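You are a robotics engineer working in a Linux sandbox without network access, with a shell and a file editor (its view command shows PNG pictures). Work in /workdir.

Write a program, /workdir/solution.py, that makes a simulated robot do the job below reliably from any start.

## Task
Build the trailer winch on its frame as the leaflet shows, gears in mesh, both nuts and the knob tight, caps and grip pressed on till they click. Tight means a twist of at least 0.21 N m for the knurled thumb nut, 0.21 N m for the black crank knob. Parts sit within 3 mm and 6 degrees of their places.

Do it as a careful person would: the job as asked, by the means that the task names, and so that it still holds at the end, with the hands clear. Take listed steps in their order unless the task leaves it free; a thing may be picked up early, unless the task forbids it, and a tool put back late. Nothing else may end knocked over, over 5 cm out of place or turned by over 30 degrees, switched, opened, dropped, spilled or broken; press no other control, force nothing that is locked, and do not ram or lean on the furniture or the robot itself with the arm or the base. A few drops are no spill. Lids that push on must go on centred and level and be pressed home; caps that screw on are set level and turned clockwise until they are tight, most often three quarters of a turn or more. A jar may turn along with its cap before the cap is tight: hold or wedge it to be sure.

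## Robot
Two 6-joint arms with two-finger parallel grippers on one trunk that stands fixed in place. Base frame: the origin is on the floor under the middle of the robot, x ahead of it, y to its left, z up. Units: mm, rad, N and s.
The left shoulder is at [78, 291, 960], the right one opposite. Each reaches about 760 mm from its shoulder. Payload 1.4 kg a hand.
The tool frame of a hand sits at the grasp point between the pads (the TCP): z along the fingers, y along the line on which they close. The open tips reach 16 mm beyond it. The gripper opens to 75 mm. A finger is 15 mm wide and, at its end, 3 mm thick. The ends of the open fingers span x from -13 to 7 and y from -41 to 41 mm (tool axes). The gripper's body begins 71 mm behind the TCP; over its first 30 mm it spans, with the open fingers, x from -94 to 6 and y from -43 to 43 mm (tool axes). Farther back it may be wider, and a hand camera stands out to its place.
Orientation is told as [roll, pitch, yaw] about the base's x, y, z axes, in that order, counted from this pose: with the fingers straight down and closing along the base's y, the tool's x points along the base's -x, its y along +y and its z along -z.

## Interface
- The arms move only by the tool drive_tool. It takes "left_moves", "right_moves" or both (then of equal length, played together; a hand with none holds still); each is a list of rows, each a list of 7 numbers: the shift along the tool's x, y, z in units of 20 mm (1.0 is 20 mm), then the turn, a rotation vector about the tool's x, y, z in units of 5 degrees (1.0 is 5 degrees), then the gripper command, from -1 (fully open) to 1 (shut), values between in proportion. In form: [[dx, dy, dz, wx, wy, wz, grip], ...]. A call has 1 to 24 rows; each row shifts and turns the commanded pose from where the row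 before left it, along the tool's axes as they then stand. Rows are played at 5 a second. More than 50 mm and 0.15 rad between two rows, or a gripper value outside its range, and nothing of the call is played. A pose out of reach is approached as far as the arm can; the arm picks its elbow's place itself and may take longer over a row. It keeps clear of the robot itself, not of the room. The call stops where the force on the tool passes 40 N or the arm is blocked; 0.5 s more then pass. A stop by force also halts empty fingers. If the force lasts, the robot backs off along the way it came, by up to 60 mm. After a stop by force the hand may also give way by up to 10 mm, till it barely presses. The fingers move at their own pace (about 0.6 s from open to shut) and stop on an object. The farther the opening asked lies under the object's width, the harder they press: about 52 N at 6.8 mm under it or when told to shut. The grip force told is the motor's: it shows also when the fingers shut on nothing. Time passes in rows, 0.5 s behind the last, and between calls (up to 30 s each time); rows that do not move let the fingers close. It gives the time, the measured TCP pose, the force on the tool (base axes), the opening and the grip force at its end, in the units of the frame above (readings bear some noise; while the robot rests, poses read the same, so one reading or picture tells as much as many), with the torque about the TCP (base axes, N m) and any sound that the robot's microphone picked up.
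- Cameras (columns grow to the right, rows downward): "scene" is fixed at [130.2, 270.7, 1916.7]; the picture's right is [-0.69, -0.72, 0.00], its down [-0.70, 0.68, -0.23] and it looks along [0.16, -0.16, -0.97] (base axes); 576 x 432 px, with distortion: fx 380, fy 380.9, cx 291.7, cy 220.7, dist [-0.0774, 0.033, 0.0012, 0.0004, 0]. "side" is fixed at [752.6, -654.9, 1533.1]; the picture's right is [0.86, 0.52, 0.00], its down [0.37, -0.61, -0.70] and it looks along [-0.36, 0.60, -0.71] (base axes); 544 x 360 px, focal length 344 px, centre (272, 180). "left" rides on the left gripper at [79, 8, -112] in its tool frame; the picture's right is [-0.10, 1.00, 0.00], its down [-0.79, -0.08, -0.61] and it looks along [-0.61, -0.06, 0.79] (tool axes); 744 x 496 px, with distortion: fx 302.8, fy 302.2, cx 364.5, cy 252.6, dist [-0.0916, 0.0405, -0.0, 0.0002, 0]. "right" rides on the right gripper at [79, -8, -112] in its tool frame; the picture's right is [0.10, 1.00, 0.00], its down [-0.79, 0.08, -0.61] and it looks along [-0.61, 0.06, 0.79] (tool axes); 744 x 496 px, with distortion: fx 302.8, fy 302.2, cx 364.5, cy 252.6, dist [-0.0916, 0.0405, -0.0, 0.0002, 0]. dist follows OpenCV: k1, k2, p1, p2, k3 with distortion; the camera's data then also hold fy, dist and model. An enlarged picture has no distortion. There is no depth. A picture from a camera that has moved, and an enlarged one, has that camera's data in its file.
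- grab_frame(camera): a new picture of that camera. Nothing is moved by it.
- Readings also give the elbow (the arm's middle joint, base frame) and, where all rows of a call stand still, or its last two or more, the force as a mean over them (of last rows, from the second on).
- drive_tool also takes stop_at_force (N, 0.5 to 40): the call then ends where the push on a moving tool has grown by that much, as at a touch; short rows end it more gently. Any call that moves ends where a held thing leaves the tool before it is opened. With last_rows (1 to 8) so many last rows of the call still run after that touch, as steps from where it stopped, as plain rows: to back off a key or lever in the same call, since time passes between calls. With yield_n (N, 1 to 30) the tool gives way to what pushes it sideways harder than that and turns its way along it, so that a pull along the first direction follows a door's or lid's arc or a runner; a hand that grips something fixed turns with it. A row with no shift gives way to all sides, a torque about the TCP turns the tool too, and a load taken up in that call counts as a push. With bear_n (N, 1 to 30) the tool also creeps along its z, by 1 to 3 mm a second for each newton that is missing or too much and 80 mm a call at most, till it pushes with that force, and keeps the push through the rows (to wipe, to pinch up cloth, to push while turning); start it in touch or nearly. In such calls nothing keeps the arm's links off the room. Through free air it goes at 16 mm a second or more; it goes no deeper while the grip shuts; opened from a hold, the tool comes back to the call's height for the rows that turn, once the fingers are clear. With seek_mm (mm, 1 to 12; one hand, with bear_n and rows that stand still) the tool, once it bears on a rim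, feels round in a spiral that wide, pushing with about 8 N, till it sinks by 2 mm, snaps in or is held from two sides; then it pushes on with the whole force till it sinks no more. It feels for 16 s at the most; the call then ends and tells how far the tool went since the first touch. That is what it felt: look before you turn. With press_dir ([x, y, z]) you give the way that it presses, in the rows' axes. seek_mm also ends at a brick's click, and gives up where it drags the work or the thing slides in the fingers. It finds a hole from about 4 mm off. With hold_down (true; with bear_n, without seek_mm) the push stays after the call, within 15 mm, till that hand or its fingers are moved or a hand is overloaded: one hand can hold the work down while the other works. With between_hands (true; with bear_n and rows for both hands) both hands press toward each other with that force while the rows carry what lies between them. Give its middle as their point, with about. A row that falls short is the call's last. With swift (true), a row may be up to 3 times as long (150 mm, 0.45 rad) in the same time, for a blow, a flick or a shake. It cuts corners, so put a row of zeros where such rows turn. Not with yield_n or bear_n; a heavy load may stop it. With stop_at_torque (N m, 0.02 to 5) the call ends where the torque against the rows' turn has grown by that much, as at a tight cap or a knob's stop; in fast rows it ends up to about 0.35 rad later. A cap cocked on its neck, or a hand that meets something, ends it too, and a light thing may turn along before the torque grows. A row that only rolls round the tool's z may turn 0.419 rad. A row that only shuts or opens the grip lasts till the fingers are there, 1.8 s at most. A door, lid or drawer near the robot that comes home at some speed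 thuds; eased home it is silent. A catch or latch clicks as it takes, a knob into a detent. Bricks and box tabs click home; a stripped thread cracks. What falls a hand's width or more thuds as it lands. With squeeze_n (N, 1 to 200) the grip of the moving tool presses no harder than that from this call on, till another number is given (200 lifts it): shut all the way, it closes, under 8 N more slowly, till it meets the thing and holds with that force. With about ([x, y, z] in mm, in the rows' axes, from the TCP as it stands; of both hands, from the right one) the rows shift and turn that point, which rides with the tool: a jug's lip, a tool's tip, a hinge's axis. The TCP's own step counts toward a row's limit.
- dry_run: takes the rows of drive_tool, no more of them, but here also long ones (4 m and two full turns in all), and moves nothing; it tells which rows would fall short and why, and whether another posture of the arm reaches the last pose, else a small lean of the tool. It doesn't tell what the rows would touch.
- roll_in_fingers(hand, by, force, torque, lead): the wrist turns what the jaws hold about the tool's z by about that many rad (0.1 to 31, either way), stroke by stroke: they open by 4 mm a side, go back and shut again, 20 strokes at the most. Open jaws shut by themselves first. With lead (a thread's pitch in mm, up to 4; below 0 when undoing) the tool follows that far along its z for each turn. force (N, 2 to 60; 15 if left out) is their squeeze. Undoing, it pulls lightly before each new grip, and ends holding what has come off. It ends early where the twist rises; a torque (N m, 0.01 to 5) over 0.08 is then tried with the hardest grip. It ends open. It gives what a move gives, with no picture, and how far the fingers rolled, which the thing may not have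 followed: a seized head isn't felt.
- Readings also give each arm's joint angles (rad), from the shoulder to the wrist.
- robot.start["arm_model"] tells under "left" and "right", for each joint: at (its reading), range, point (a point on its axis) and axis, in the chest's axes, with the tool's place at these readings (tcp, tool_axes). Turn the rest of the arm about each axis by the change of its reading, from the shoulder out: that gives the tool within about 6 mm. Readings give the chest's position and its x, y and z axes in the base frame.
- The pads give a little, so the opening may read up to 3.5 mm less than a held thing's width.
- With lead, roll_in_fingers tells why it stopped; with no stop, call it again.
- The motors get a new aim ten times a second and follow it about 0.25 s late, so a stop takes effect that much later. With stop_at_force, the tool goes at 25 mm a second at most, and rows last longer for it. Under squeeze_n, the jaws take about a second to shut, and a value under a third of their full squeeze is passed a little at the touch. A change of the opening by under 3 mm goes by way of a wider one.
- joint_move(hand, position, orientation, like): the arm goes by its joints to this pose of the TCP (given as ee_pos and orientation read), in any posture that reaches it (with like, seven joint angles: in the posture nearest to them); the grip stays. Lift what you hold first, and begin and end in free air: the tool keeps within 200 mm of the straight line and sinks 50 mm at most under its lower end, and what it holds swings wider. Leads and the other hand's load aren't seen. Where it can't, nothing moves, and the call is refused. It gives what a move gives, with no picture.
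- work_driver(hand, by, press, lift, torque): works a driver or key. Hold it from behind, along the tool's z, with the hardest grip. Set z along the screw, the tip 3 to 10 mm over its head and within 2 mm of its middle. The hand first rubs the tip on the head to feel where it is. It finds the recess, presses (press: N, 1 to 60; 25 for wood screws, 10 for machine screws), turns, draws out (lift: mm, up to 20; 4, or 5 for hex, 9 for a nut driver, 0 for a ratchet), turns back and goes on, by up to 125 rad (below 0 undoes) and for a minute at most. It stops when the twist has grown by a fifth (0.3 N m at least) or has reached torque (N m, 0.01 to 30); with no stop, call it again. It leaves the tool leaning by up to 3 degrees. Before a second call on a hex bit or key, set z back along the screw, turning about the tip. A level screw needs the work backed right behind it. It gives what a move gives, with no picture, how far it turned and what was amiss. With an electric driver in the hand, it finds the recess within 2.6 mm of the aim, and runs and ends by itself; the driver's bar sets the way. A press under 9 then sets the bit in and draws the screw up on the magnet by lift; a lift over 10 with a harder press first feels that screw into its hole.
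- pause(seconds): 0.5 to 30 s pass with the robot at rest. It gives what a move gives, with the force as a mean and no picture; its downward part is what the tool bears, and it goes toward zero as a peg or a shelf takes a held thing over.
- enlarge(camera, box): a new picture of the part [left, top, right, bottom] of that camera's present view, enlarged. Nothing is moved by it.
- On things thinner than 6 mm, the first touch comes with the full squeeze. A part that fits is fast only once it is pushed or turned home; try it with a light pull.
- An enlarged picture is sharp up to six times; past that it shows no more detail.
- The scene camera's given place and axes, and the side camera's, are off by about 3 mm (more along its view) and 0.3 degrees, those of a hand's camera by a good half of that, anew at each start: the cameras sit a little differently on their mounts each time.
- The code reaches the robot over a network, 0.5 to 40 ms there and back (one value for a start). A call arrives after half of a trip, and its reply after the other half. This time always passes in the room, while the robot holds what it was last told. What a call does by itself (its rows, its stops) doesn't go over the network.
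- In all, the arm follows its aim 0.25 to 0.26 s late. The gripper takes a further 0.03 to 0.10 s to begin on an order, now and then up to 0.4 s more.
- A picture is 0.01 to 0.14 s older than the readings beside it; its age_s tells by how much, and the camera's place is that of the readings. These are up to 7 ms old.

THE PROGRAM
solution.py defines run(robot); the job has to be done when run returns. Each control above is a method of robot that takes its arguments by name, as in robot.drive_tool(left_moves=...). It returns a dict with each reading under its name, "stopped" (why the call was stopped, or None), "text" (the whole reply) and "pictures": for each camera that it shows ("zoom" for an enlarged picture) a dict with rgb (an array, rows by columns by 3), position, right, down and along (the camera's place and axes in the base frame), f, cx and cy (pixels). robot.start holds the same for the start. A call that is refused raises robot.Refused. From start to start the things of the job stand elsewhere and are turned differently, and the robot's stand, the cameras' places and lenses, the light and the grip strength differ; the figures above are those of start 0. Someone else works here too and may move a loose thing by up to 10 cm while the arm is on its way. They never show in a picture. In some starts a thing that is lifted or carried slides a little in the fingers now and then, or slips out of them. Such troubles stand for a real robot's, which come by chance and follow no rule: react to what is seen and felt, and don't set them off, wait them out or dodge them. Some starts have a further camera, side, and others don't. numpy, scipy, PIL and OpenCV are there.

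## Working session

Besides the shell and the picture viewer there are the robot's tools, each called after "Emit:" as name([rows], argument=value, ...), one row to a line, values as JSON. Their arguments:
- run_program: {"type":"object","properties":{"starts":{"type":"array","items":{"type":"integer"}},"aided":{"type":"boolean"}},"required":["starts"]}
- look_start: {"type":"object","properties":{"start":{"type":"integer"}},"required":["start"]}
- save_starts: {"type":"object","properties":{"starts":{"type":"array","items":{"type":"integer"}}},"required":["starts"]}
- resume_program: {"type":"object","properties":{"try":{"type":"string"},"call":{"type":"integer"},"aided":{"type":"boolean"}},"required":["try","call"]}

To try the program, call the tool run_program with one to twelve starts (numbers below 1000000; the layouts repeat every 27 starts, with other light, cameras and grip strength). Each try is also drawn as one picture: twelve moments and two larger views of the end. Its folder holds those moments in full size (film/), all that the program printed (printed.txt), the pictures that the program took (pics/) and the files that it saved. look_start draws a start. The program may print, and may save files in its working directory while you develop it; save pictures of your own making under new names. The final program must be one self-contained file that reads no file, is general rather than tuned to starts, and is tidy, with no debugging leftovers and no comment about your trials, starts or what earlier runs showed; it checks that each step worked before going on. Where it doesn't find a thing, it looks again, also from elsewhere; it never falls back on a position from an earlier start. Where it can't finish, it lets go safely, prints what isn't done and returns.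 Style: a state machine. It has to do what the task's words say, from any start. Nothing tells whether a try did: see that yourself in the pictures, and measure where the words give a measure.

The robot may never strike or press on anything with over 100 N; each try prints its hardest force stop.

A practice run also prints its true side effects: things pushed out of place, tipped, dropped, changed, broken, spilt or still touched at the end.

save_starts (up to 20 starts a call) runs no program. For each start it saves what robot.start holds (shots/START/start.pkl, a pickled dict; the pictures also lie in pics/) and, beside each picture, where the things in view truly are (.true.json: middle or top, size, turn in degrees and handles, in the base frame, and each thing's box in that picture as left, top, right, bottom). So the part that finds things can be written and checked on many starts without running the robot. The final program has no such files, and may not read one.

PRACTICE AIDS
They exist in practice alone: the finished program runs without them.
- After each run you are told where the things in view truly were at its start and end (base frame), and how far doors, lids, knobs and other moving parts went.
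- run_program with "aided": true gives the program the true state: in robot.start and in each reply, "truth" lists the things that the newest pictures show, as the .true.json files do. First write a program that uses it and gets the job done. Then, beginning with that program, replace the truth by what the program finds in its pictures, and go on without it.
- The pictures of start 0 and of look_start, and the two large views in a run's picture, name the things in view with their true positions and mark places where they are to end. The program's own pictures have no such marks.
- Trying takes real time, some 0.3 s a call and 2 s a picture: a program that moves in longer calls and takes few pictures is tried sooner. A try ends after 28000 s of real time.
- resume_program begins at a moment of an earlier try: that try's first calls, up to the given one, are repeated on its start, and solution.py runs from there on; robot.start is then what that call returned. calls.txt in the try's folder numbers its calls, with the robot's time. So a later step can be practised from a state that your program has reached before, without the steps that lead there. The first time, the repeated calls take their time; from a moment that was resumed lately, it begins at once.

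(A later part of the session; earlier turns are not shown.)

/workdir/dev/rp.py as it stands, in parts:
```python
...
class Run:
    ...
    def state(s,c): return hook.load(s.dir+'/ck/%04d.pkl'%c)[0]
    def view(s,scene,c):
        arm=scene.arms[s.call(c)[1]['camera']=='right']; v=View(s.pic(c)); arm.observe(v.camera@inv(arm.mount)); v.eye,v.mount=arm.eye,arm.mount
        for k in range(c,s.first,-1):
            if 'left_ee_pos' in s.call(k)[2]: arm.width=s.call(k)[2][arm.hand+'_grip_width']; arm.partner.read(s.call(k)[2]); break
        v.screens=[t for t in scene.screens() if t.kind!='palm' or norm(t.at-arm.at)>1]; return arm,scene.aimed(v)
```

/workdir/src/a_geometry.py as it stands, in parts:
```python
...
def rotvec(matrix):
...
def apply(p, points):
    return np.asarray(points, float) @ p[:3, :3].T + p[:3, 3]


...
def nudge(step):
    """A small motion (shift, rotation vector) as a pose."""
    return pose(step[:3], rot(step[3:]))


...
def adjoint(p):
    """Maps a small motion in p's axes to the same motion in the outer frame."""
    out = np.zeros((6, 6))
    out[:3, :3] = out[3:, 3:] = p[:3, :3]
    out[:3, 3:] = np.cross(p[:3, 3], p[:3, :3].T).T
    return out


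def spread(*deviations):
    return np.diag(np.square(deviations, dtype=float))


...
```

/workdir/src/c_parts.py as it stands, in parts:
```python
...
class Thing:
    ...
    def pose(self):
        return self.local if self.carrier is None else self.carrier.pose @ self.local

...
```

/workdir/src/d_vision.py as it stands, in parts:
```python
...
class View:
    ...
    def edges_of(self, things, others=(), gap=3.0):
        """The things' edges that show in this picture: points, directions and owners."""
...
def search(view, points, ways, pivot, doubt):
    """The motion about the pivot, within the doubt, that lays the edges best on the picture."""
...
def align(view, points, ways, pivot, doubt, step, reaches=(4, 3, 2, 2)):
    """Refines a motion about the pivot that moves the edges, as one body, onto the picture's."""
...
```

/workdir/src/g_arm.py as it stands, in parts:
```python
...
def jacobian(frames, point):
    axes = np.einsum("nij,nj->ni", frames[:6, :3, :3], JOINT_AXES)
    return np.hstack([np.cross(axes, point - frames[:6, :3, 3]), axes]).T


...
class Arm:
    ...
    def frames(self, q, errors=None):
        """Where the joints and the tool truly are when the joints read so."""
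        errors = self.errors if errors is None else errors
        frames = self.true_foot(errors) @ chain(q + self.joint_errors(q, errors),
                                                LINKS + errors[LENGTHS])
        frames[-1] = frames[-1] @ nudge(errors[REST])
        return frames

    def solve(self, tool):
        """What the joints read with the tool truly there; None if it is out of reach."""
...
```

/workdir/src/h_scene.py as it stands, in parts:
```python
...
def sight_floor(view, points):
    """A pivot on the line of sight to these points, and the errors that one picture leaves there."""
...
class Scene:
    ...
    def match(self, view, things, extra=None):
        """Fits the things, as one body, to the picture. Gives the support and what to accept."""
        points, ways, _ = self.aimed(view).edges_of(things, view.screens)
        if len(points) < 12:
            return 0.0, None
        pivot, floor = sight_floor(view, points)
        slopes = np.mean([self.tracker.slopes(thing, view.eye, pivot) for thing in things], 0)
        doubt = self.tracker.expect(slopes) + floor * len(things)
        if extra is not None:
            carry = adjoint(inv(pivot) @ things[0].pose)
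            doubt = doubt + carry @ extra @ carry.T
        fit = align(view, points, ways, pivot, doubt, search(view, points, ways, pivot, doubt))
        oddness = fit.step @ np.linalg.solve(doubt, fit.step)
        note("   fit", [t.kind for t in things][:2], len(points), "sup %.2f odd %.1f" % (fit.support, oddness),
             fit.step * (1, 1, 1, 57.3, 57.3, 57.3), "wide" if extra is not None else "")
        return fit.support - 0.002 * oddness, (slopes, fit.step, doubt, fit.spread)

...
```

```bash
cd /workdir/dev; cat > q7.py <<'E'
from rp import *
np.set_printoptions(precision=1)
r=Run('023_start4')
for c in (191,195,226,230,234,318,323):
    sc=r.state(186).scene; sh=sc.one('shaft'); sh.local=sh.local@pose(axes=rz(-12*DEG))
    arm,v=r.view(sc,c); T=[t for t in sc.things if t.kind!='rack']
    pts,ways,own=v.edges_of(T,v.screens); pv,_=sight_floor(v,pts)
    car=adjoint(inv(pv)@v.camera); D=car@spread(4,4,4,.02,.02,.02)@car.T
    f=align(v,pts,ways,pv,D,search(v,pts,ways,pv,D)); f=align(v,pts,ways,pv,D*9,f.step)
    M=inv(pv@nudge(f.step)@inv(pv)); fr=arm.frames(arm.q); tw=np.r_[apply(M,arm.at)-arm.at,rotvec(M)]
    print(c,np.round(arm.q,2).tolist(),{T[i].kind for i in own},'sup %.2f'%f.support,'tcp moves',tw[:3],'rot',tw[3:]/DEG,'sd',np.sqrt(np.diag(f.spread))[3:]/DEG,'dq',np.linalg.solve(jacobian(fr,arm.at),tw)/DEG)
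E
python3 q7.py
```

```text
191 [0.25, 1.09, 0.71, 0.94, 0.82, -1.06] {'block', 'blue cap', 'bush', 'drum', 'washer', 'ring', 'stand', 'shaft', 'cheek', 'plate', 'frame'} sup 0.32 tcp moves [-4.4 -3.6 -1.9] rot [-0.1  0.2 -0. ] sd [0. 0. 0.] dq [-0.3 -1.9  4.  -1.7  0.  -0.3]
195 [0.4, 1.13, 0.55, 1.09, 0.29, -0.42] {'shaft', 'frame', 'block', 'blue cap'} sup 0.25 tcp moves [-10.4  -6.4  -5.2] rot [-0.2  0.5  0.3] sd [0.1 0.1 0. ] dq [-0.2 -6.9 14.5 -7.   0.1 -0.5]
226 [0.18, 1.06, 0.84, 0.73, 1.02, -1.05] {'block', 'blue cap', 'drum', 'washer', 'ring', 'stand', 'shaft', 'cheek', 'plate', 'frame', 'tube'} sup 0.33 tcp moves [-1.8 -4.4  0.4] rot [-0.   0.1 -0.2] sd [0. 0. 0.] dq [-0.4 -0.8  1.3 -0.1  0.1 -0.4]
230 [0.39, 1.08, 0.47, 0.96, 0.32, -0.4] {'shaft', 'block'} sup 0.21 tcp moves [-9.5 -5.9 -3.8] rot [-1.2  0.8 -0.8] sd [0.1 0.1 0.2] dq [ 0.1 -6.1 12.3 -5.1 -1.1  0.4]
234 [0.42, 1.04, 0.86, 0.58, 0.2, -0.2] {'shaft', 'block'} sup 0.23 tcp moves [-1.8 -3.7 -0.5] rot [ 0.6 -0.6  0.1] sd [0.1 0.1 0.1] dq [-0.4 -2.1  4.5 -3.1  0.4 -0.2]
318 [0.02, 1.33, 0.59, 0.51, 0.65, -0.63] {'pawl'} sup 0.43 tcp moves [-8.9  0.8  0.8] rot [-0.6  0.3 -0.3] sd [0.1 0.5 0. ] dq [ 0.3 -5.1  9.8 -4.5 -0.8  0.1]
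323 [0.01, 1.39, 0.5, 0.47, 0.7, -0.66] {'pawl'} sup 0.40 tcp moves [-15.5  -5.9  -1. ] rot [ 0.4  0.7 -1.1] sd [0.2 0.6 0.1] dq [ -0.5 -12.2  24.8 -12.5  -0.1   0.9]
```

View /workdir/runs/023_start4/film.png

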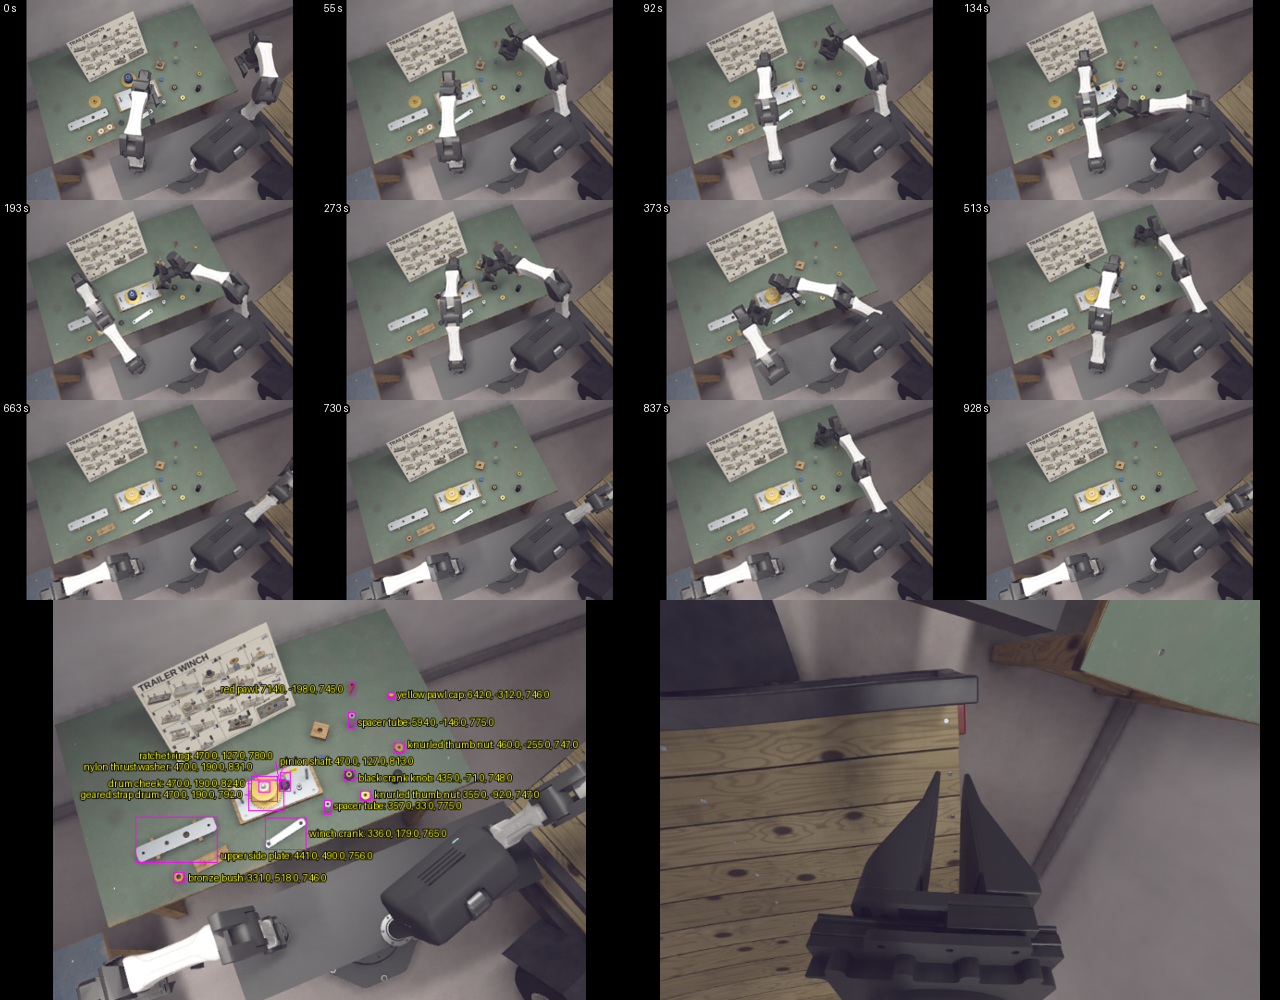

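```bash
cd /workdir; wc -l src/*.py; cat src/a_geometry.py src/c_parts.py
```

```text
   150 src/a_geometry.py
   178 src/b_shapes.py
   176 src/c_parts.py
   223 src/d_vision.py
   139 src/e_survey.py
    64 src/f_tracker.py
   342 src/g_arm.py
   224 src/h_scene.py
   157 src/i_routes.py
   235 src/j_plans.py
    69 src/k_steps.py
   268 src/l_skills.py
   232 src/m_fastening.py
   172 src/n_main.py
  2629 total
"""Builds the trailer winch on its frame, step by step as the leaflet shows."""
import contextlib
import functools
import itertools
from dataclasses import dataclass

import cv2
import numpy as np
from scipy.linalg import block_diag
from scipy.spatial import ConvexHull
from scipy.spatial.distance import cdist
from scipy.spatial.transform import Rotation

cv2.setNumThreads(1)

# ---------------------------------------------------------------- geometry
# Lengths are in mm, angles in rad, and a pose is a 4 x 4 matrix.

DEG = np.pi / 180
UP = np.array([0.0, 0.0, 1.0])
FINGERS_DOWN = np.diag([-1.0, 1.0, -1.0])
BENCH_Z = 740.0


def rx(a):
    c, s = np.cos(a), np.sin(a)
    return np.array([[1, 0, 0], [0, c, -s], [0, s, c]])


def ry(a):
    c, s = np.cos(a), np.sin(a)
    return np.array([[c, 0, s], [0, 1, 0], [-s, 0, c]])


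def rz(a):
    c, s = np.cos(a), np.sin(a)
    return np.array([[c, -s, 0], [s, c, 0], [0, 0, 1]])


def rot(vector):
    return cv2.Rodrigues(np.array(vector, float))[0]


def rotvec(matrix):
    m = np.array(matrix[:3, :3])
    half = np.array([m[2, 1] - m[1, 2], m[0, 2] - m[2, 0], m[1, 0] - m[0, 1]]) / 2
    sine, cosine = np.linalg.norm(half), (np.trace(m) - 1) / 2
    if cosine < -0.9:
        return cv2.Rodrigues(m)[0].ravel()
    return half * (np.arctan2(sine, cosine) / sine if sine > 1e-12 else 1.0)


def pose(position=(0, 0, 0), axes=None):
    out = np.eye(4)
    out[:3, 3] = position
    if axes is not None:
        out[:3, :3] = axes
    return out


def upright(x, y, z, yaw=0.0):
    return pose((x, y, z), rz(yaw))


def inv(p):
    return pose(-p[:3, :3].T @ p[:3, 3], p[:3, :3].T)


def apply(p, points):
    return np.asarray(points, float) @ p[:3, :3].T + p[:3, 3]


def shifted(p, by):
    return pose(by) @ p


def raised(p, height):
    return shifted(p, UP * height)


def turned(p, centre, axes):
    """The pose p after a turn about a point, both given in p's outer frame."""
    return pose(centre, axes) @ pose(-np.asarray(centre, float)) @ p


def nudge(step):
    """A small motion (shift, rotation vector) as a pose."""
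    return pose(step[:3], rot(step[3:]))


def step_of(p):
    return np.r_[p[:3, 3], rotvec(p)]


def adjoint(p):
    """Maps a small motion in p's axes to the same motion in the outer frame."""
    out = np.zeros((6, 6))
    out[:3, :3] = out[3:, 3:] = p[:3, :3]
    out[:3, 3:] = np.cross(p[:3, 3], p[:3, :3].T).T
    return out


def spread(*deviations):
    return np.diag(np.square(deviations, dtype=float))


def between(a, b, share):
    return pose(a[:3, 3] + (b[:3, 3] - a[:3, 3]) * share,
                a[:3, :3] @ rot(rotvec(inv(a) @ b) * share))


def distance_between(a, b, lever):
    """How far apart two poses are, their turn counted at that lever."""
    return norm(step_of(inv(a) @ b) * np.repeat([1, lever], 3))


def yaw_of(p):
    return np.arctan2(p[1, 0] - p[0, 1], p[0, 0] + p[1, 1])


def bearing(v):
    return np.arctan2(v[1], v[0])


def lean_of(p):
    return np.arccos(np.clip(p[2, 2], -1, 1))


def wrap(angle, period=2 * np.pi):
    return (angle + period / 2) % period - period / 2


def norm(v):
    return np.linalg.norm(v, axis=-1)


def unit(v):
    return v / np.maximum(norm(v), 1e-9)[..., None]


def note(*what):  # DEV
    print(*what)  # DEV


def checkpoint(*what):  # DEV
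    pass  # DEV


def show(*what):  # DEV
    pass  # DEV
from b_shapes import *

# ------------------------------------------------------------------- parts
# A thing's origin is at its foot, on the axis of its hole. The frame's lies on top of its
# plate, with x from the left stud to the right one.

FRAME_HEIGHT = 24.0
LEFT_STUD, AXLE, BEARING, RIGHT_STUD = (-105, 0), (-30, 0), (32.5, 0), (105, 0)
PAWL_POST, STOP_PIN = (72, -20), (52, -31)
CRANK_PIN = (115, 0)
STAND_PEGS = ((-28, 0), (28, 0))


def frame_shape():
    s = Shape(1.0).slab(270, 120, 3, -FRAME_HEIGHT, -4).slab(249.8, 113.9, 12, -4, 0)
    s.rim(rounded(55, 14, 0, (62, 40)), 0.3).holes(0, 7.25, at=BEARING)
    for screw in itertools.product((-110, 110), (-44, 44)):
        s.holes(1.5, 4.4, at=screw)
    for stud in (LEFT_STUD, RIGHT_STUD):
        s.pin(4, 0, 84.7, 2.5, 3, stud)
    s.pin(6, 0, 83.5, 4.8, 1.2, AXLE).pin(3, 0, 19.3, 2.2, 0.8, STOP_PIN)
    s.pin(8, 0, 11.7, 7.3, 0.8, PAWL_POST).pin(4, 11.7, 29.6, 3, 1.2, PAWL_POST)
    return s.paint("white", rounded(230, 104, 20), 0)


def drum_shape():
    s = Shape().prism(gear(40, 52.5, 47, (0.08, 0.205, 0.32)), 0, 8).core(47, 0, 8)
    s.rod(27, 8, 51).holes(51, 10.7, 7.15)
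    return s.paint("brass", circle(41), 8).paint("blue", circle(19), 51)


def shaft_shape():
    s = Shape().rod(7, 0, 16).prism(gear(10, 15, 9.4, (0.05, 0.19, 0.3), 90 * DEG), 16, 26)
    s.core(9.4, 16, 26).prism(hexagon(15), 26, 37).core(7.5, 26, 37).rod(7, 37, 110)
    return s.prism(hexagon(10), 110, 119).core(5, 110, 119).pin(3.75, 119, 130, 2.5, 1.5)


def ring_shape():
    s = Shape().prism(toothed(12, [(0, 18), (0.06, 14.6)]), 0, 10).core(14.6, 0, 10)
    return s.rim(hexagon(16.3), 10).paint("black", circle(12), 10)


def pawl_shape():
    outline = np.vstack([polar(9, np.linspace(-129.5, 129.5, 60) * DEG), (-34.9, 1), (-34.9, -1)])
    s = Shape().prism(outline, 0, 10).core(9, 0, 10).holes(10, 4.55)
    for x, half in ((-14, 5), (-22, 3.4), (-29, 2), (-34.5, 0.9)):
        s.box((x, -half, 0), (0, half, 10))
    return s.paint("red", np.vstack([circle(6.8), rounded(18, 2, 1, (-17, 0))]), 10)


def plate_shape():
    s = Shape(1.0).slab(250, 48, 12, 0, 4)
    for at, radius in ((LEFT_STUD, 4.5), (AXLE, 6.3), (BEARING, 9.85), (RIGHT_STUD, 4.5)):
        s.holes(4, radius, at=at)
    return s.paint("white", rounded(230, 36, 15), 4)


def crank_shape():
    outline = rounded(138.3, 26, 6.3, (56.15, 0))
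    outline[:, 1] -= 2.9 * np.sign(outline[:, 1]) * (outline[:, 0] > 50)
    s = Shape().prism(outline, 0, 10).rim(hexagon(10.6), 10).pin(5, 10, 50, 4.2, 1, CRANK_PIN)
    s.box((-11, -11.3, 0), (50, 11.3, 10)).box((40, -9.6, 0), (122, 9.6, 10))
    return s.paint("white", rounded(85, 10, 5, (55, 0)), 10)


def nut_shape():
    s = Shape().rod(9, 0, 5).rim(circle(14.35), 5.05, -1).flank(14.8, 5, 13).core(14.5, 5, 12.6)
    return s.core(13.2, 5, 14).holes(14, 5, 13.6).paint("brass", circle(9), 14)


def knob_shape():
    s = Shape().rod(9, 0, 5).rim(lobed(17, 3), 4.5, -1).rim(lobed(17, 3), 15.8)
    for lobe in polar(11.8, np.arange(18, 360, 72) * DEG):
        s.flank(6, 5, 15, lobe).core(5.9, 5.3, 14.5, lobe)
    s.core(14, 4.5, 15.8).holes(16, 8.4, 5.05)
    return s.paint("black", circle(11), 16).paint("brass", circle(6.6), 16)


def stand_shape():
    s = Shape(1.0).slab(100, 40, 0, 0, 6)
    for peg in STAND_PEGS:
        s.core(9, 6, 19, peg).pin(5.1, 19, 25.2, 4, 1, peg)
    return s.paint("wood", rounded(10, 30, 5), 6)


def rack_shape():
    s = Shape(1.0).box((-67, -10, 0), (67, 10, 6))
    return s.slab(12, 80, 0, 0, 14, (-67, 0)).slab(12, 80, 0, 0, 14, (67, 0))


def leaflet_shape():
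    s = Shape()
    for z in range(0, 300, 30):
        s.box((-220, 0.45 * z - 2, z), (220, 250, z + 30))
    return s


# A finger's cross-sections in tool axes: z, least x and thickness.
FINGER = np.array([(16, -5, 3.2), (4, -16, 4.8), (-11, -29, 7.5), (-25, -42, 12.5), (-39, -60, 17.5),
                   (-50, -96, 22.5), (-66, -96, 23)], float)


def finger_shape(side):
    s = Shape()
    for wire in (((-41.7, 1.57, -24.8), (-16.2, -0.13, 3.2)), ((-3.4, 0, 15.95), (4.6, 0, 15.95)),
                 ((6.6, 0.3, 14.85), (6.6, 2.4, 14.85)), ((6.1, 4.78, 4.2), (6.1, 7.44, -10.8)),
                 ((6.1, 8.1, -12.8), (6.1, 13.1, -24.8))):
        s.wire(*np.multiply(wire, (1, side, 1)))
    for sections in (FINGER[:3], FINGER[2:5], FINGER[4:]):
        s.hull([(x, side * y, z) for z, back, thick in sections for x in (back, 7) for y in (0, thick)])
    return s


def palm_shape():
    s = Shape().box((-95, -44, -91), (7, 44, -66)).core(32, -200, -91, (-44, 0))
    return s.box((68, -25, -142), (104, 25, -104)).box((0, -16, -130), (70, 16, -100))


SHAPES = {
    "finger": finger_shape(1),
    "thumb": finger_shape(-1),
    "palm": palm_shape(),
    "frame": frame_shape(),
    "washer": Shape().rod(16, 0, 2.5).holes(2.5, 7.15).paint("white", circle(11.5), 2.5),
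    "drum": drum_shape(),
    "cheek": Shape().rod(40, 0, 1.8).rod(12.85, 1.8, 12).holes(12, 7.1)
                    .paint("brass", circle(30), 1.8),
    "shaft": shaft_shape(),
    "ring": ring_shape(),
    "pawl": pawl_shape(),
    "yellow cap": Shape().pin(8, 0, 11.6, 7.35, 1.5).paint("yellow", circle(4), 11.6),
    "tube": Shape().rod(9.5, 0, 70).holes(70, 4.6).paint("white", circle(7), 70),
    "plate": plate_shape(),
    "bush": Shape().rod(9, 0, 3.6).rod(14, 3.6, 12.6).holes(12.6, 7.3)
                   .paint("bronze", circle(10.2), 12.6),
    "nut": nut_shape(),
    "blue cap": Shape().pin(11.5, 0, 13.2, 10.9, 1.5).paint("blue", circle(6), 13.2),
    "crank": crank_shape(),
    "knob": knob_shape(),
    "grip": Shape().pin(13.4, 0, 66, 10.7, 3).paint("black", circle(6), 66),
    "stand": stand_shape(),
    "rack": rack_shape(),
    "block": Shape(1.0).slab(50, 50, 0, 0, 20).paint("wood", circle(20), 20),
    "leaflet": leaflet_shape(),
    "trunk": Shape().box((-200, -420, 0), (165, 420, 1300)),
}
# The turn after which a thing looks the same again; the others are round.
PERIODS = {kind: degrees * DEG for kind, degrees in dict(
    frame=360, drum=9, shaft=180, ring=60, pawl=360, plate=360, crank=360, knob=72,
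    stand=180, rack=180, block=90).items()}


@dataclass(eq=False)
class Thing:
    kind: str
    local: np.ndarray         # its pose on its carrier
    carrier: object = None    # an arm, another thing, or None for the bench

    @property
    def shape(self):
        return SHAPES[self.kind]

    @property
    def pose(self):
        return self.local if self.carrier is None else self.carrier.pose @ self.local

    @property
    def at(self):
        return self.pose[:3, 3]

    def slopes(self):
        """How it moves in the base frame with each of its unknowns."""
        return adjoint(self.pose)

    def correct(self, step):
        self.local = self.local @ nudge(step)
```

```bash
cd /workdir; cat src/f_tracker.py src/g_arm.py
```

```text
from e_survey import *


# ----------------------------------------------------------------- tracker

class Tracker:
    """One Kalman filter over the arms' errors, the cameras' mounts and the things' poses.

    Each of these has a pose, a carrier that it rides on, slopes() and correct(step).
    """

    def __init__(self):
        self.slots = {}
        self.doubt = np.zeros((0, 0))

    def enter(self, node, doubt):
        """Starts on something new, or afresh on something known."""
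        if node not in self.slots:
            self.slots[node] = np.arange(len(doubt)) + len(self.doubt)
            self.doubt = block_diag(self.doubt, doubt)
        self.fade(self.slots[node], 0.0, doubt)

    def fade(self, slot, kept, doubt):
        self.doubt[slot] *= kept
        self.doubt[:, slot] *= kept
        self.doubt[np.ix_(slot, slot)] += doubt

    def loosen(self, node, doubt):
        self.fade(self.slots[node], 1.0, doubt)

    def slopes(self, node, seen_from, pivot):
        """How the node moves against the other one with each unknown, in the pivot's axes."""
        out = np.zeros((6, len(self.doubt)))
        for link, sign in ((node, 1), (seen_from, -1)):
            while link is not None:
                out[:, self.slots[link]] += sign * link.slopes()
                link = link.carrier
        return adjoint(inv(pivot)) @ out

    def expect(self, slopes):
        return slopes @ self.doubt @ slopes.T

    def accept(self, slopes, step, before, after):
        """Takes in that a quantity is off by that step, its doubt falling from before to after."""
        gain = np.linalg.solve(before, slopes @ self.doubt).T
        self.doubt = self.doubt - gain @ (before - after) @ gain.T
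        self.doubt = (self.doubt + self.doubt.T) / 2
        change = gain @ step
        for node, slot in self.slots.items():
            node.correct(change[slot])

    def measure(self, slopes, surprise, noise):
        before = self.expect(slopes) + noise / 2
        gain = before @ np.linalg.inv(before + noise / 2)
        self.accept(slopes, gain @ surprise, before, before - gain @ before)

    def hand_over(self, thing, carrier, place=None):
        """From now on the thing rides on that carrier, where it is or at a new place."""
        place = thing.pose if place is None else place
        change = np.eye(len(self.doubt))
        change[self.slots[thing]] = self.slopes(thing, carrier, place)
        self.doubt = change @ self.doubt @ change.T
        thing.local = place if carrier is None else inv(carrier.pose) @ place
        thing.carrier = carrier
from f_tracker import *

# -------------------------------------------------------------------- arms
# The six joints: swing, shoulder, elbow, wrist pitch, wrist yaw, roll.

SIDES = {"left": 1, "right": -1}
LINKS = np.array([264.0, 252.24, 74.0])
ELBOW_KINK = 0.24017
WRIST_TO_TCP = np.array([44.0, 0.0, 166.3])
JOINT_AXES = np.array([(0, 0, 1), (0, 1, 0), (0, 1, 0), (0, 1, 0), (-1, 0, 0), (0, 0, 1)], float)
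JOINT_LOW = np.array([-2.0, -0.9, 0.34, -1.536, -1.536, -2.059])
JOINT_HIGH = np.array([2.0, 2.059, 2.7, 1.536, 1.536, 2.059])
# Each link's mass in kg, and where it lies from the link's joint.
MASSES = ((1.2, (0, 0, 132)), (1.0, (0, 0, 126)), (0.45, (0, 0, 37)), (0.4, (0, 0, 20)),
          (0.6, (0, 0, 80)))
STIFFNESS = np.array([80, 80, 80, 10, 10, 10]) * 1e3    # N mm to a rad
FRICTION = np.array([7, 16, 13, 12, 12, 8]) * 1e-3       # as dead bands
FULL_OPENING = 75.0
NO_FORCE = (0.0, (0, 0, 0))    # an upward force that the tool exerts, and the point where it does
# An arm's errors: joint offsets, bending under weight, shift and lean of its foot, link lengths,
# and what is left at the tool in the present posture.
OFFSETS, BENDING, FOOT, LENGTHS, REST = np.split(np.arange(24), [6, 10, 15, 18])
REST_DOUBT = spread(0.4, 0.4, 0.4, 0.002, 0.002, 0.002)
ARM_DOUBT = block_diag(spread(0.6, 0.8, 1.0, 3.5, 2.8, 3.0) * DEG ** 2,
                       spread(0.3, 2, 3, 6) * 1e-6, spread(20, 12, 7, 0.014, 0.014),
                       spread(1, 1, 1), REST_DOUBT)


def chain(q, links=LINKS):
    """The poses of the six joints and of the tool, from the arm's foot."""
    frames = [pose(axes=rz(q[0]))]
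    for shift, axes in (((20, 0, 0), ry(q[1])), ((0, 0, links[0]), ry(q[2] - ELBOW_KINK)),
                        ((0, 0, links[1]), ry(q[3] + ELBOW_KINK)), ((0, 0, links[2]), rx(-q[4])),
                        (0, rz(q[5])), (WRIST_TO_TCP, None)):
        frames.append(frames[-1] @ pose(shift, axes))
    return np.array(frames)


def joints_for(tool, links=LINKS):
    """The joint angles for a tool pose from the foot; the elbow is overbent if out of reach."""
    wrist = apply(tool, -WRIST_TO_TCP)
    swing = bearing(wrist)
    axes = rz(-swing) @ tool[:3, :3]
    pitch, yaw = np.arctan2(axes[0, 2], axes[2, 2]) % (2 * np.pi), np.arcsin(axes[1, 2].clip(-1, 1))
    roll = bearing((rx(yaw) @ ry(-pitch) @ axes)[:, 0])
    out = np.hypot(*wrist[:2]) - 20 - links[2] * np.sin(pitch)
    up = wrist[2] - links[2] * np.cos(pitch)
    cosine = (out ** 2 + up ** 2 - links[0] ** 2 - links[1] ** 2) / (2 * links[0] * links[1])
    bend = np.arccos(np.clip(cosine, -1, 1))
    shoulder = np.arctan2(out, up) - np.arctan2(np.sin(bend), links[0] / links[1] + np.cos(bend))
    elbow = bend + ELBOW_KINK
    return np.array([swing, shoulder, elbow, pitch - shoulder - elbow, yaw, roll])


def jacobian(frames, point):
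    axes = np.einsum("nij,nj->ni", frames[:6, :3, :3], JOINT_AXES)
    return np.hstack([np.cross(axes, point - frames[:6, :3, 3]), axes]).T


def weight_torques(frames):
    """What the arm's own weight puts on each joint, in N m."""
    axes = np.einsum("nij,nj->ni", frames[:6, :3, :3], JOINT_AXES)
    torques = np.zeros(6)
    for link, (mass, centre) in enumerate(MASSES, 1):
        lever = apply(frames[link], centre) - frames[:6, :3, 3]
        moment = lever[:, 0] * axes[:, 1] - lever[:, 1] * axes[:, 0]
        torques[:link + 1] += 9.81e-3 * mass * moment[:link + 1]
    return torques


def leeway(q):
    """How far the joints are from their limits."""
    return min((q - JOINT_LOW).min(), (JOINT_HIGH - q).min())


def tool_axes(heading, tilt):
    """Fingers that close level and lean from straight down toward the heading."""
    return rz(heading) @ ry(-tilt) @ FINGERS_DOWN


class Stopped(Exception):
    """The arm has run into something."""


class Lost(Exception):
    """A part is not where it was believed to be."""


class Arm:
    def __init__(self, robot, hand, tracker):
        self.robot, self.hand, self.tracker = robot, hand, tracker
        self.side = SIDES[hand]
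        self.foot = pose((60, 300 * self.side, 960))
        self.carrier = self.held = self.partner = None
        self.errors = np.zeros(len(ARM_DOUBT))
        self.errors[[1, *BENDING]] = -0.01, 0.0011, 0.0, 0.008, 0.01
        self.sag = np.zeros(6)
        self.load = self.push = NO_FORCE
        self.opening, self.squeeze = FULL_OPENING, 200
        self.q, self.clicks = None, 0
        self.moving = self.adrift = False
        self.read(robot.start)
        self.command, self.aim = self.reading, self.q
        self.eye = Thing("camera", np.eye(4), self)
        self.lens = View(robot.start["pictures"][hand])
        self.mount = inv(self.reading) @ self.lens.camera
        tracker.enter(self, ARM_DOUBT)
        tracker.enter(self.eye, spread(1.7, 1.7, 1.7, 0.003, 0.003, 0.003))
        tracker.measure(tracker.slopes(self, None, pose(self.at))[:3],
                        self.reading[:3, 3] - self.at, spread(10, 10, 8))

    # -- where it is

    def read(self, reply):
        self.width = reply[f"{self.hand}_grip_width"]
        self.force = np.array(reply[f"{self.hand}_contact_force"])
        self.torque = np.array(reply[f"{self.hand}_torque"])
        roll, pitch, yaw = reply[f"{self.hand}_orientation"]
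        self.observe(pose(reply[f"{self.hand}_ee_pos"], rz(yaw) @ ry(pitch) @ rx(roll) @ FINGERS_DOWN))

    def observe(self, reading):
        self.reading = reading
        q = joints_for(inv(self.foot) @ reading)
        if self.q is not None:
            kept = np.exp(-norm(q - self.q) / 0.5)
            self.errors[REST] *= kept
            self.tracker.fade(self.tracker.slots[self][REST], kept, (1 - kept ** 2) * REST_DOUBT)
        self.q, self._slopes = q, None
        self.correct(0)

    def correct(self, step):
        self.errors = self.errors + step
        self.pose = self.frames(self.q)[-1]
        self.at = self.pose[:3, 3]

    def gripper(self, tool=None, width=None):
        tool = self.pose if tool is None else tool
        half = (self.width if width is None else width) / 2
        return [Thing("finger", tool @ pose((0, half, 0))), Thing("thumb", tool @ pose((0, -half, 0))),
                Thing("palm", tool)]

    def slopes(self):
        if self._slopes is None:
            probes = np.sqrt(ARM_DOUBT) * 1e-3
            self._slopes = np.stack([
                step_of(self.frames(self.q, self.errors + d)[-1] @ inv(self.pose)) / d.max()
                for d in probes], 1)
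        return self._slopes

    def true_foot(self, errors):
        return self.foot @ nudge(np.r_[errors[FOOT], 0])

    @staticmethod
    def joint_errors(q, errors):
        return errors[OFFSETS] + np.r_[0, errors[BENDING], 0] * weight_torques(chain(q))

    def frames(self, q, errors=None):
        """Where the joints and the tool truly are when the joints read so."""
        errors = self.errors if errors is None else errors
        frames = self.true_foot(errors) @ chain(q + self.joint_errors(q, errors),
                                                LINKS + errors[LENGTHS])
        frames[-1] = frames[-1] @ nudge(errors[REST])
        return frames

    def solve(self, tool):
        """What the joints read with the tool truly there; None if it is out of reach."""
        q = joints_for(inv(self.true_foot(self.errors)) @ tool @ inv(nudge(self.errors[REST])),
                       LINKS + self.errors[LENGTHS])
        if q[2] <= ELBOW_KINK or leeway(q) < -0.15:
            return None
        q = q - self.joint_errors(q - self.errors[OFFSETS], self.errors)
        return q if leeway(q) > 0.01 else None

    def solve_near(self, tool, least_elbow=0.0):
        """The joints for that pose, drawn in toward the foot as far as is needed to reach it."""
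        inward = unit((self.foot[:3, 3] - tool[:3, 3]) * (1, 1, 0))
        for distance in np.arange(0, 20) ** 2:
            q = self.solve(shifted(tool, inward * distance))
            if q is not None and q[2] > least_elbow:
                return q
        return None

    def reach(self, tool):
        q = self.solve_near(tool)
        if q is None:
            raise Stopped("out of reach")
        return q

    # -- how it moves

    def command_for(self, q):
        """The pose to command, so that the soft joints rest at these angles under their load."""
        frames = chain(q)
        give = sum(jacobian(frames, apply(frames[-1], point))[2] * force / STIFFNESS
                   for force, point in (self.load, self.push))
        return self.foot @ chain(np.clip(q - self.sag + give, JOINT_LOW, JOINT_HIGH))[-1]

    @contextlib.contextmanager
    def bearing(self, force, point):
        """Moves made meanwhile press that point of the tool down with this force."""
        self.push = -force, point
        try:
            yield
        finally:
            self.push = NO_FORCE

    def row(self, step=np.zeros(6)):
        return np.r_[step / np.repeat([20, 5 * DEG], 3), 1 - 2 * self.opening / FULL_OPENING].tolist()

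    def rows_through(self, poses):
        return [self.row(step_of(inv(a) @ b)) for a, b in itertools.pairwise([self.command, *poses])]

    def commands(self, path):
        """A pose for each of these joint angles, and more between them where the step is long."""
        poses = [self.command]
        for before, q in itertools.pairwise([self.q, *path]):
            start, goal = poses[-1], self.command_for(q)
            step = step_of(inv(start) @ goal)
            bending = abs(q[2] - before[2]) / max(0.05, 0.25 * (min(q[2], before[2]) - ELBOW_KINK))
            count = int(max(norm(step[:3]) / 49, norm(step[3:]) / 0.148, bending)) + 1
            poses += [between(start, goal, (k + 1) / count) for k in range(count)]
        return poses[1:]

    def allows(self, path):
        """Whether the robot itself finds that way free."""
        few = path[::-(len(path) // 24 + 1)][::-1]
        try:
            reply = self.robot.dry_run(**{f"{self.hand}_moves": self.rows_through(map(self.command_for, few))})
        except self.robot.Refused:
            return False
        return "short" not in reply["text"]

    def take_in(self, reply):
        for arm in (self, self.partner):
            arm.read(reply)
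            arm.clicks += "heard" in reply["text"] and "snap" in reply["text"].split("heard")[1]

    def drive(self, rows, **options):
        reply = self.robot.drive_tool(**{f"{self.hand}_moves": rows}, squeeze_n=self.squeeze, **options)
        self.take_in(reply)
        self.moving = True
        for row in rows:
            self.command = self.command @ nudge(row[:6] * np.repeat([20, 5 * DEG], 3))
        stop = reply["stopped"] or "out of reach" in reply["text"] and "out of reach"
        if stop:
            self.adrift = True
            for arm in (self, self.partner):
                arm.command, arm.aim = arm.reading, arm.q
        if self.held and self.width < 4:
            raise Lost(f"the {self.unload(None).kind} has slipped out")
        if stop:
            raise Stopped(stop)

    def unload(self, carrier):
        """Notes that what the hand held now rests on that carrier."""
        thing, self.held, self.load = self.held, None, NO_FORCE
        self.tracker.hand_over(thing, carrier)
        return thing

    def anchor(self):
        """After a stop, makes the commanded pose exactly known again; in free air only."""
        if self.adrift:
            angles = Rotation.from_matrix(self.reading[:3, :3] @ FINGERS_DOWN).as_euler("xyz")
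            command, self.adrift = self.reading, False
            with contextlib.suppress(self.robot.Refused):
                self.take_in(self.robot.joint_move(hand=self.hand, position=command[:3, 3].tolist(),
                                                   orientation=angles.tolist()))
                self.command, self.aim = command, self.q

    def play(self, path, **options):
        """Commands these joint angles."""
        rows = self.rows_through(self.commands(path))
        for first in range(0, len(rows), 24):
            self.drive(rows[first:first + 24], **options)
        self.aim = path[-1]

    def rest(self):
        """Waits until the arm stands still."""
        for _ in range(4 * self.moving):
            before = self.reading
            self.take_in(self.robot.pause(seconds=0.5))
            if distance_between(before, self.reading, 150) < 1.5:
                break
        self.moving = False

    def follow(self, path, **options):
        """Goes through these joint angles, each moving joint led by its dead band."""
        led, stuck, sense = [], self.q, np.zeros(6)
        for q in path:
            moving = np.abs(q - stuck) > 1.5e-3
            sense, stuck = np.where(moving, np.sign(q - stuck), sense), np.where(moving, q, stuck)
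            led.append(q + 0.8 * FRICTION * sense)
        self.play([*led, led[-1]], **options)
        self.aim = self.q

    def line(self, goal, stride):
        """The joint angles along the tool's straight way to that pose."""
        step = step_of(inv(self.pose) @ goal)
        count = int(max(norm(step[:3]) / stride, norm(step[3:]) / 0.1)) + 1
        path = [self.solve_near(between(self.pose, goal, (k + 1) / count)) for k in range(count)]
        return [q for q in path if q is not None] or [self.q]

    def slide(self, goal, stride=12.0):
        self.follow(self.line(goal, stride))

    def shiver(self, q, rows=10):
        """A dying shiver, after which friction leaves the joints nearly where they are told."""
        swing = FRICTION * (1, 1, -1, 1, 1, 1)
        self.play([q + swing * (-1) ** (k + 1) * size
                   for k, size in enumerate(np.linspace(1.7, 0.7, rows))] + [q])

    def settle(self, goal, point=(0, 0, 0), above=0.0, within=0.7):
        """Comes to rest in free air where sinking by `above` would bring the point to its goal."""
        self.anchor()
        q, place = self.reach(goal), apply(goal, point)
        way = jacobian(self.frames(q), place)[:3, 1]
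        q[1] += above / way[2]
        for attempt in range(9):
            off = apply(self.pose, point) - place
            miss = norm(off - way * off[2] / way[2] if above else off)
            note("  settle", np.round((self.q - q) * 1e3, 1), "miss %.1f dz %.1f" % (miss, off[2] - above), np.round(self.sag * 1e3))
            turn = norm(rotvec(inv(goal) @ self.pose))
            if max(miss, 0.3 * abs(off[2] - above), 40 * turn) < within * max(1, 0.35 * attempt):
                break
            self.shiver(q)
            self.sag = np.clip(0.95 * self.sag + 0.4 * np.clip(self.q - q, -0.015, 0.015), -0.025, 0.025)

    def sink(self, depth, slack=1.0):
        """Lowers the tool by the shoulder alone, which keeps what settle has gained."""
        shoulder, level = np.eye(6)[1], self.at[2] - depth
        q = self.q - shoulder * depth / jacobian(self.frames(self.q), self.at)[2, 1]
        for lead in (0.8, 1.05, 1.3):
            self.play([q + shoulder * FRICTION * lead] * 2)
            note("  sink", round(depth, 1), "left %.1f" % (self.at[2] - level))
            if self.at[2] < level + slack:
                break
        self.aim = self.q

    def grip(self, opening, squeeze=200):
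        rows = self.rows_through(self.commands([self.aim]))[-23:]
        self.opening, self.squeeze = np.clip(opening, 0, FULL_OPENING), squeeze
        self.drive(rows + [self.row()])
```

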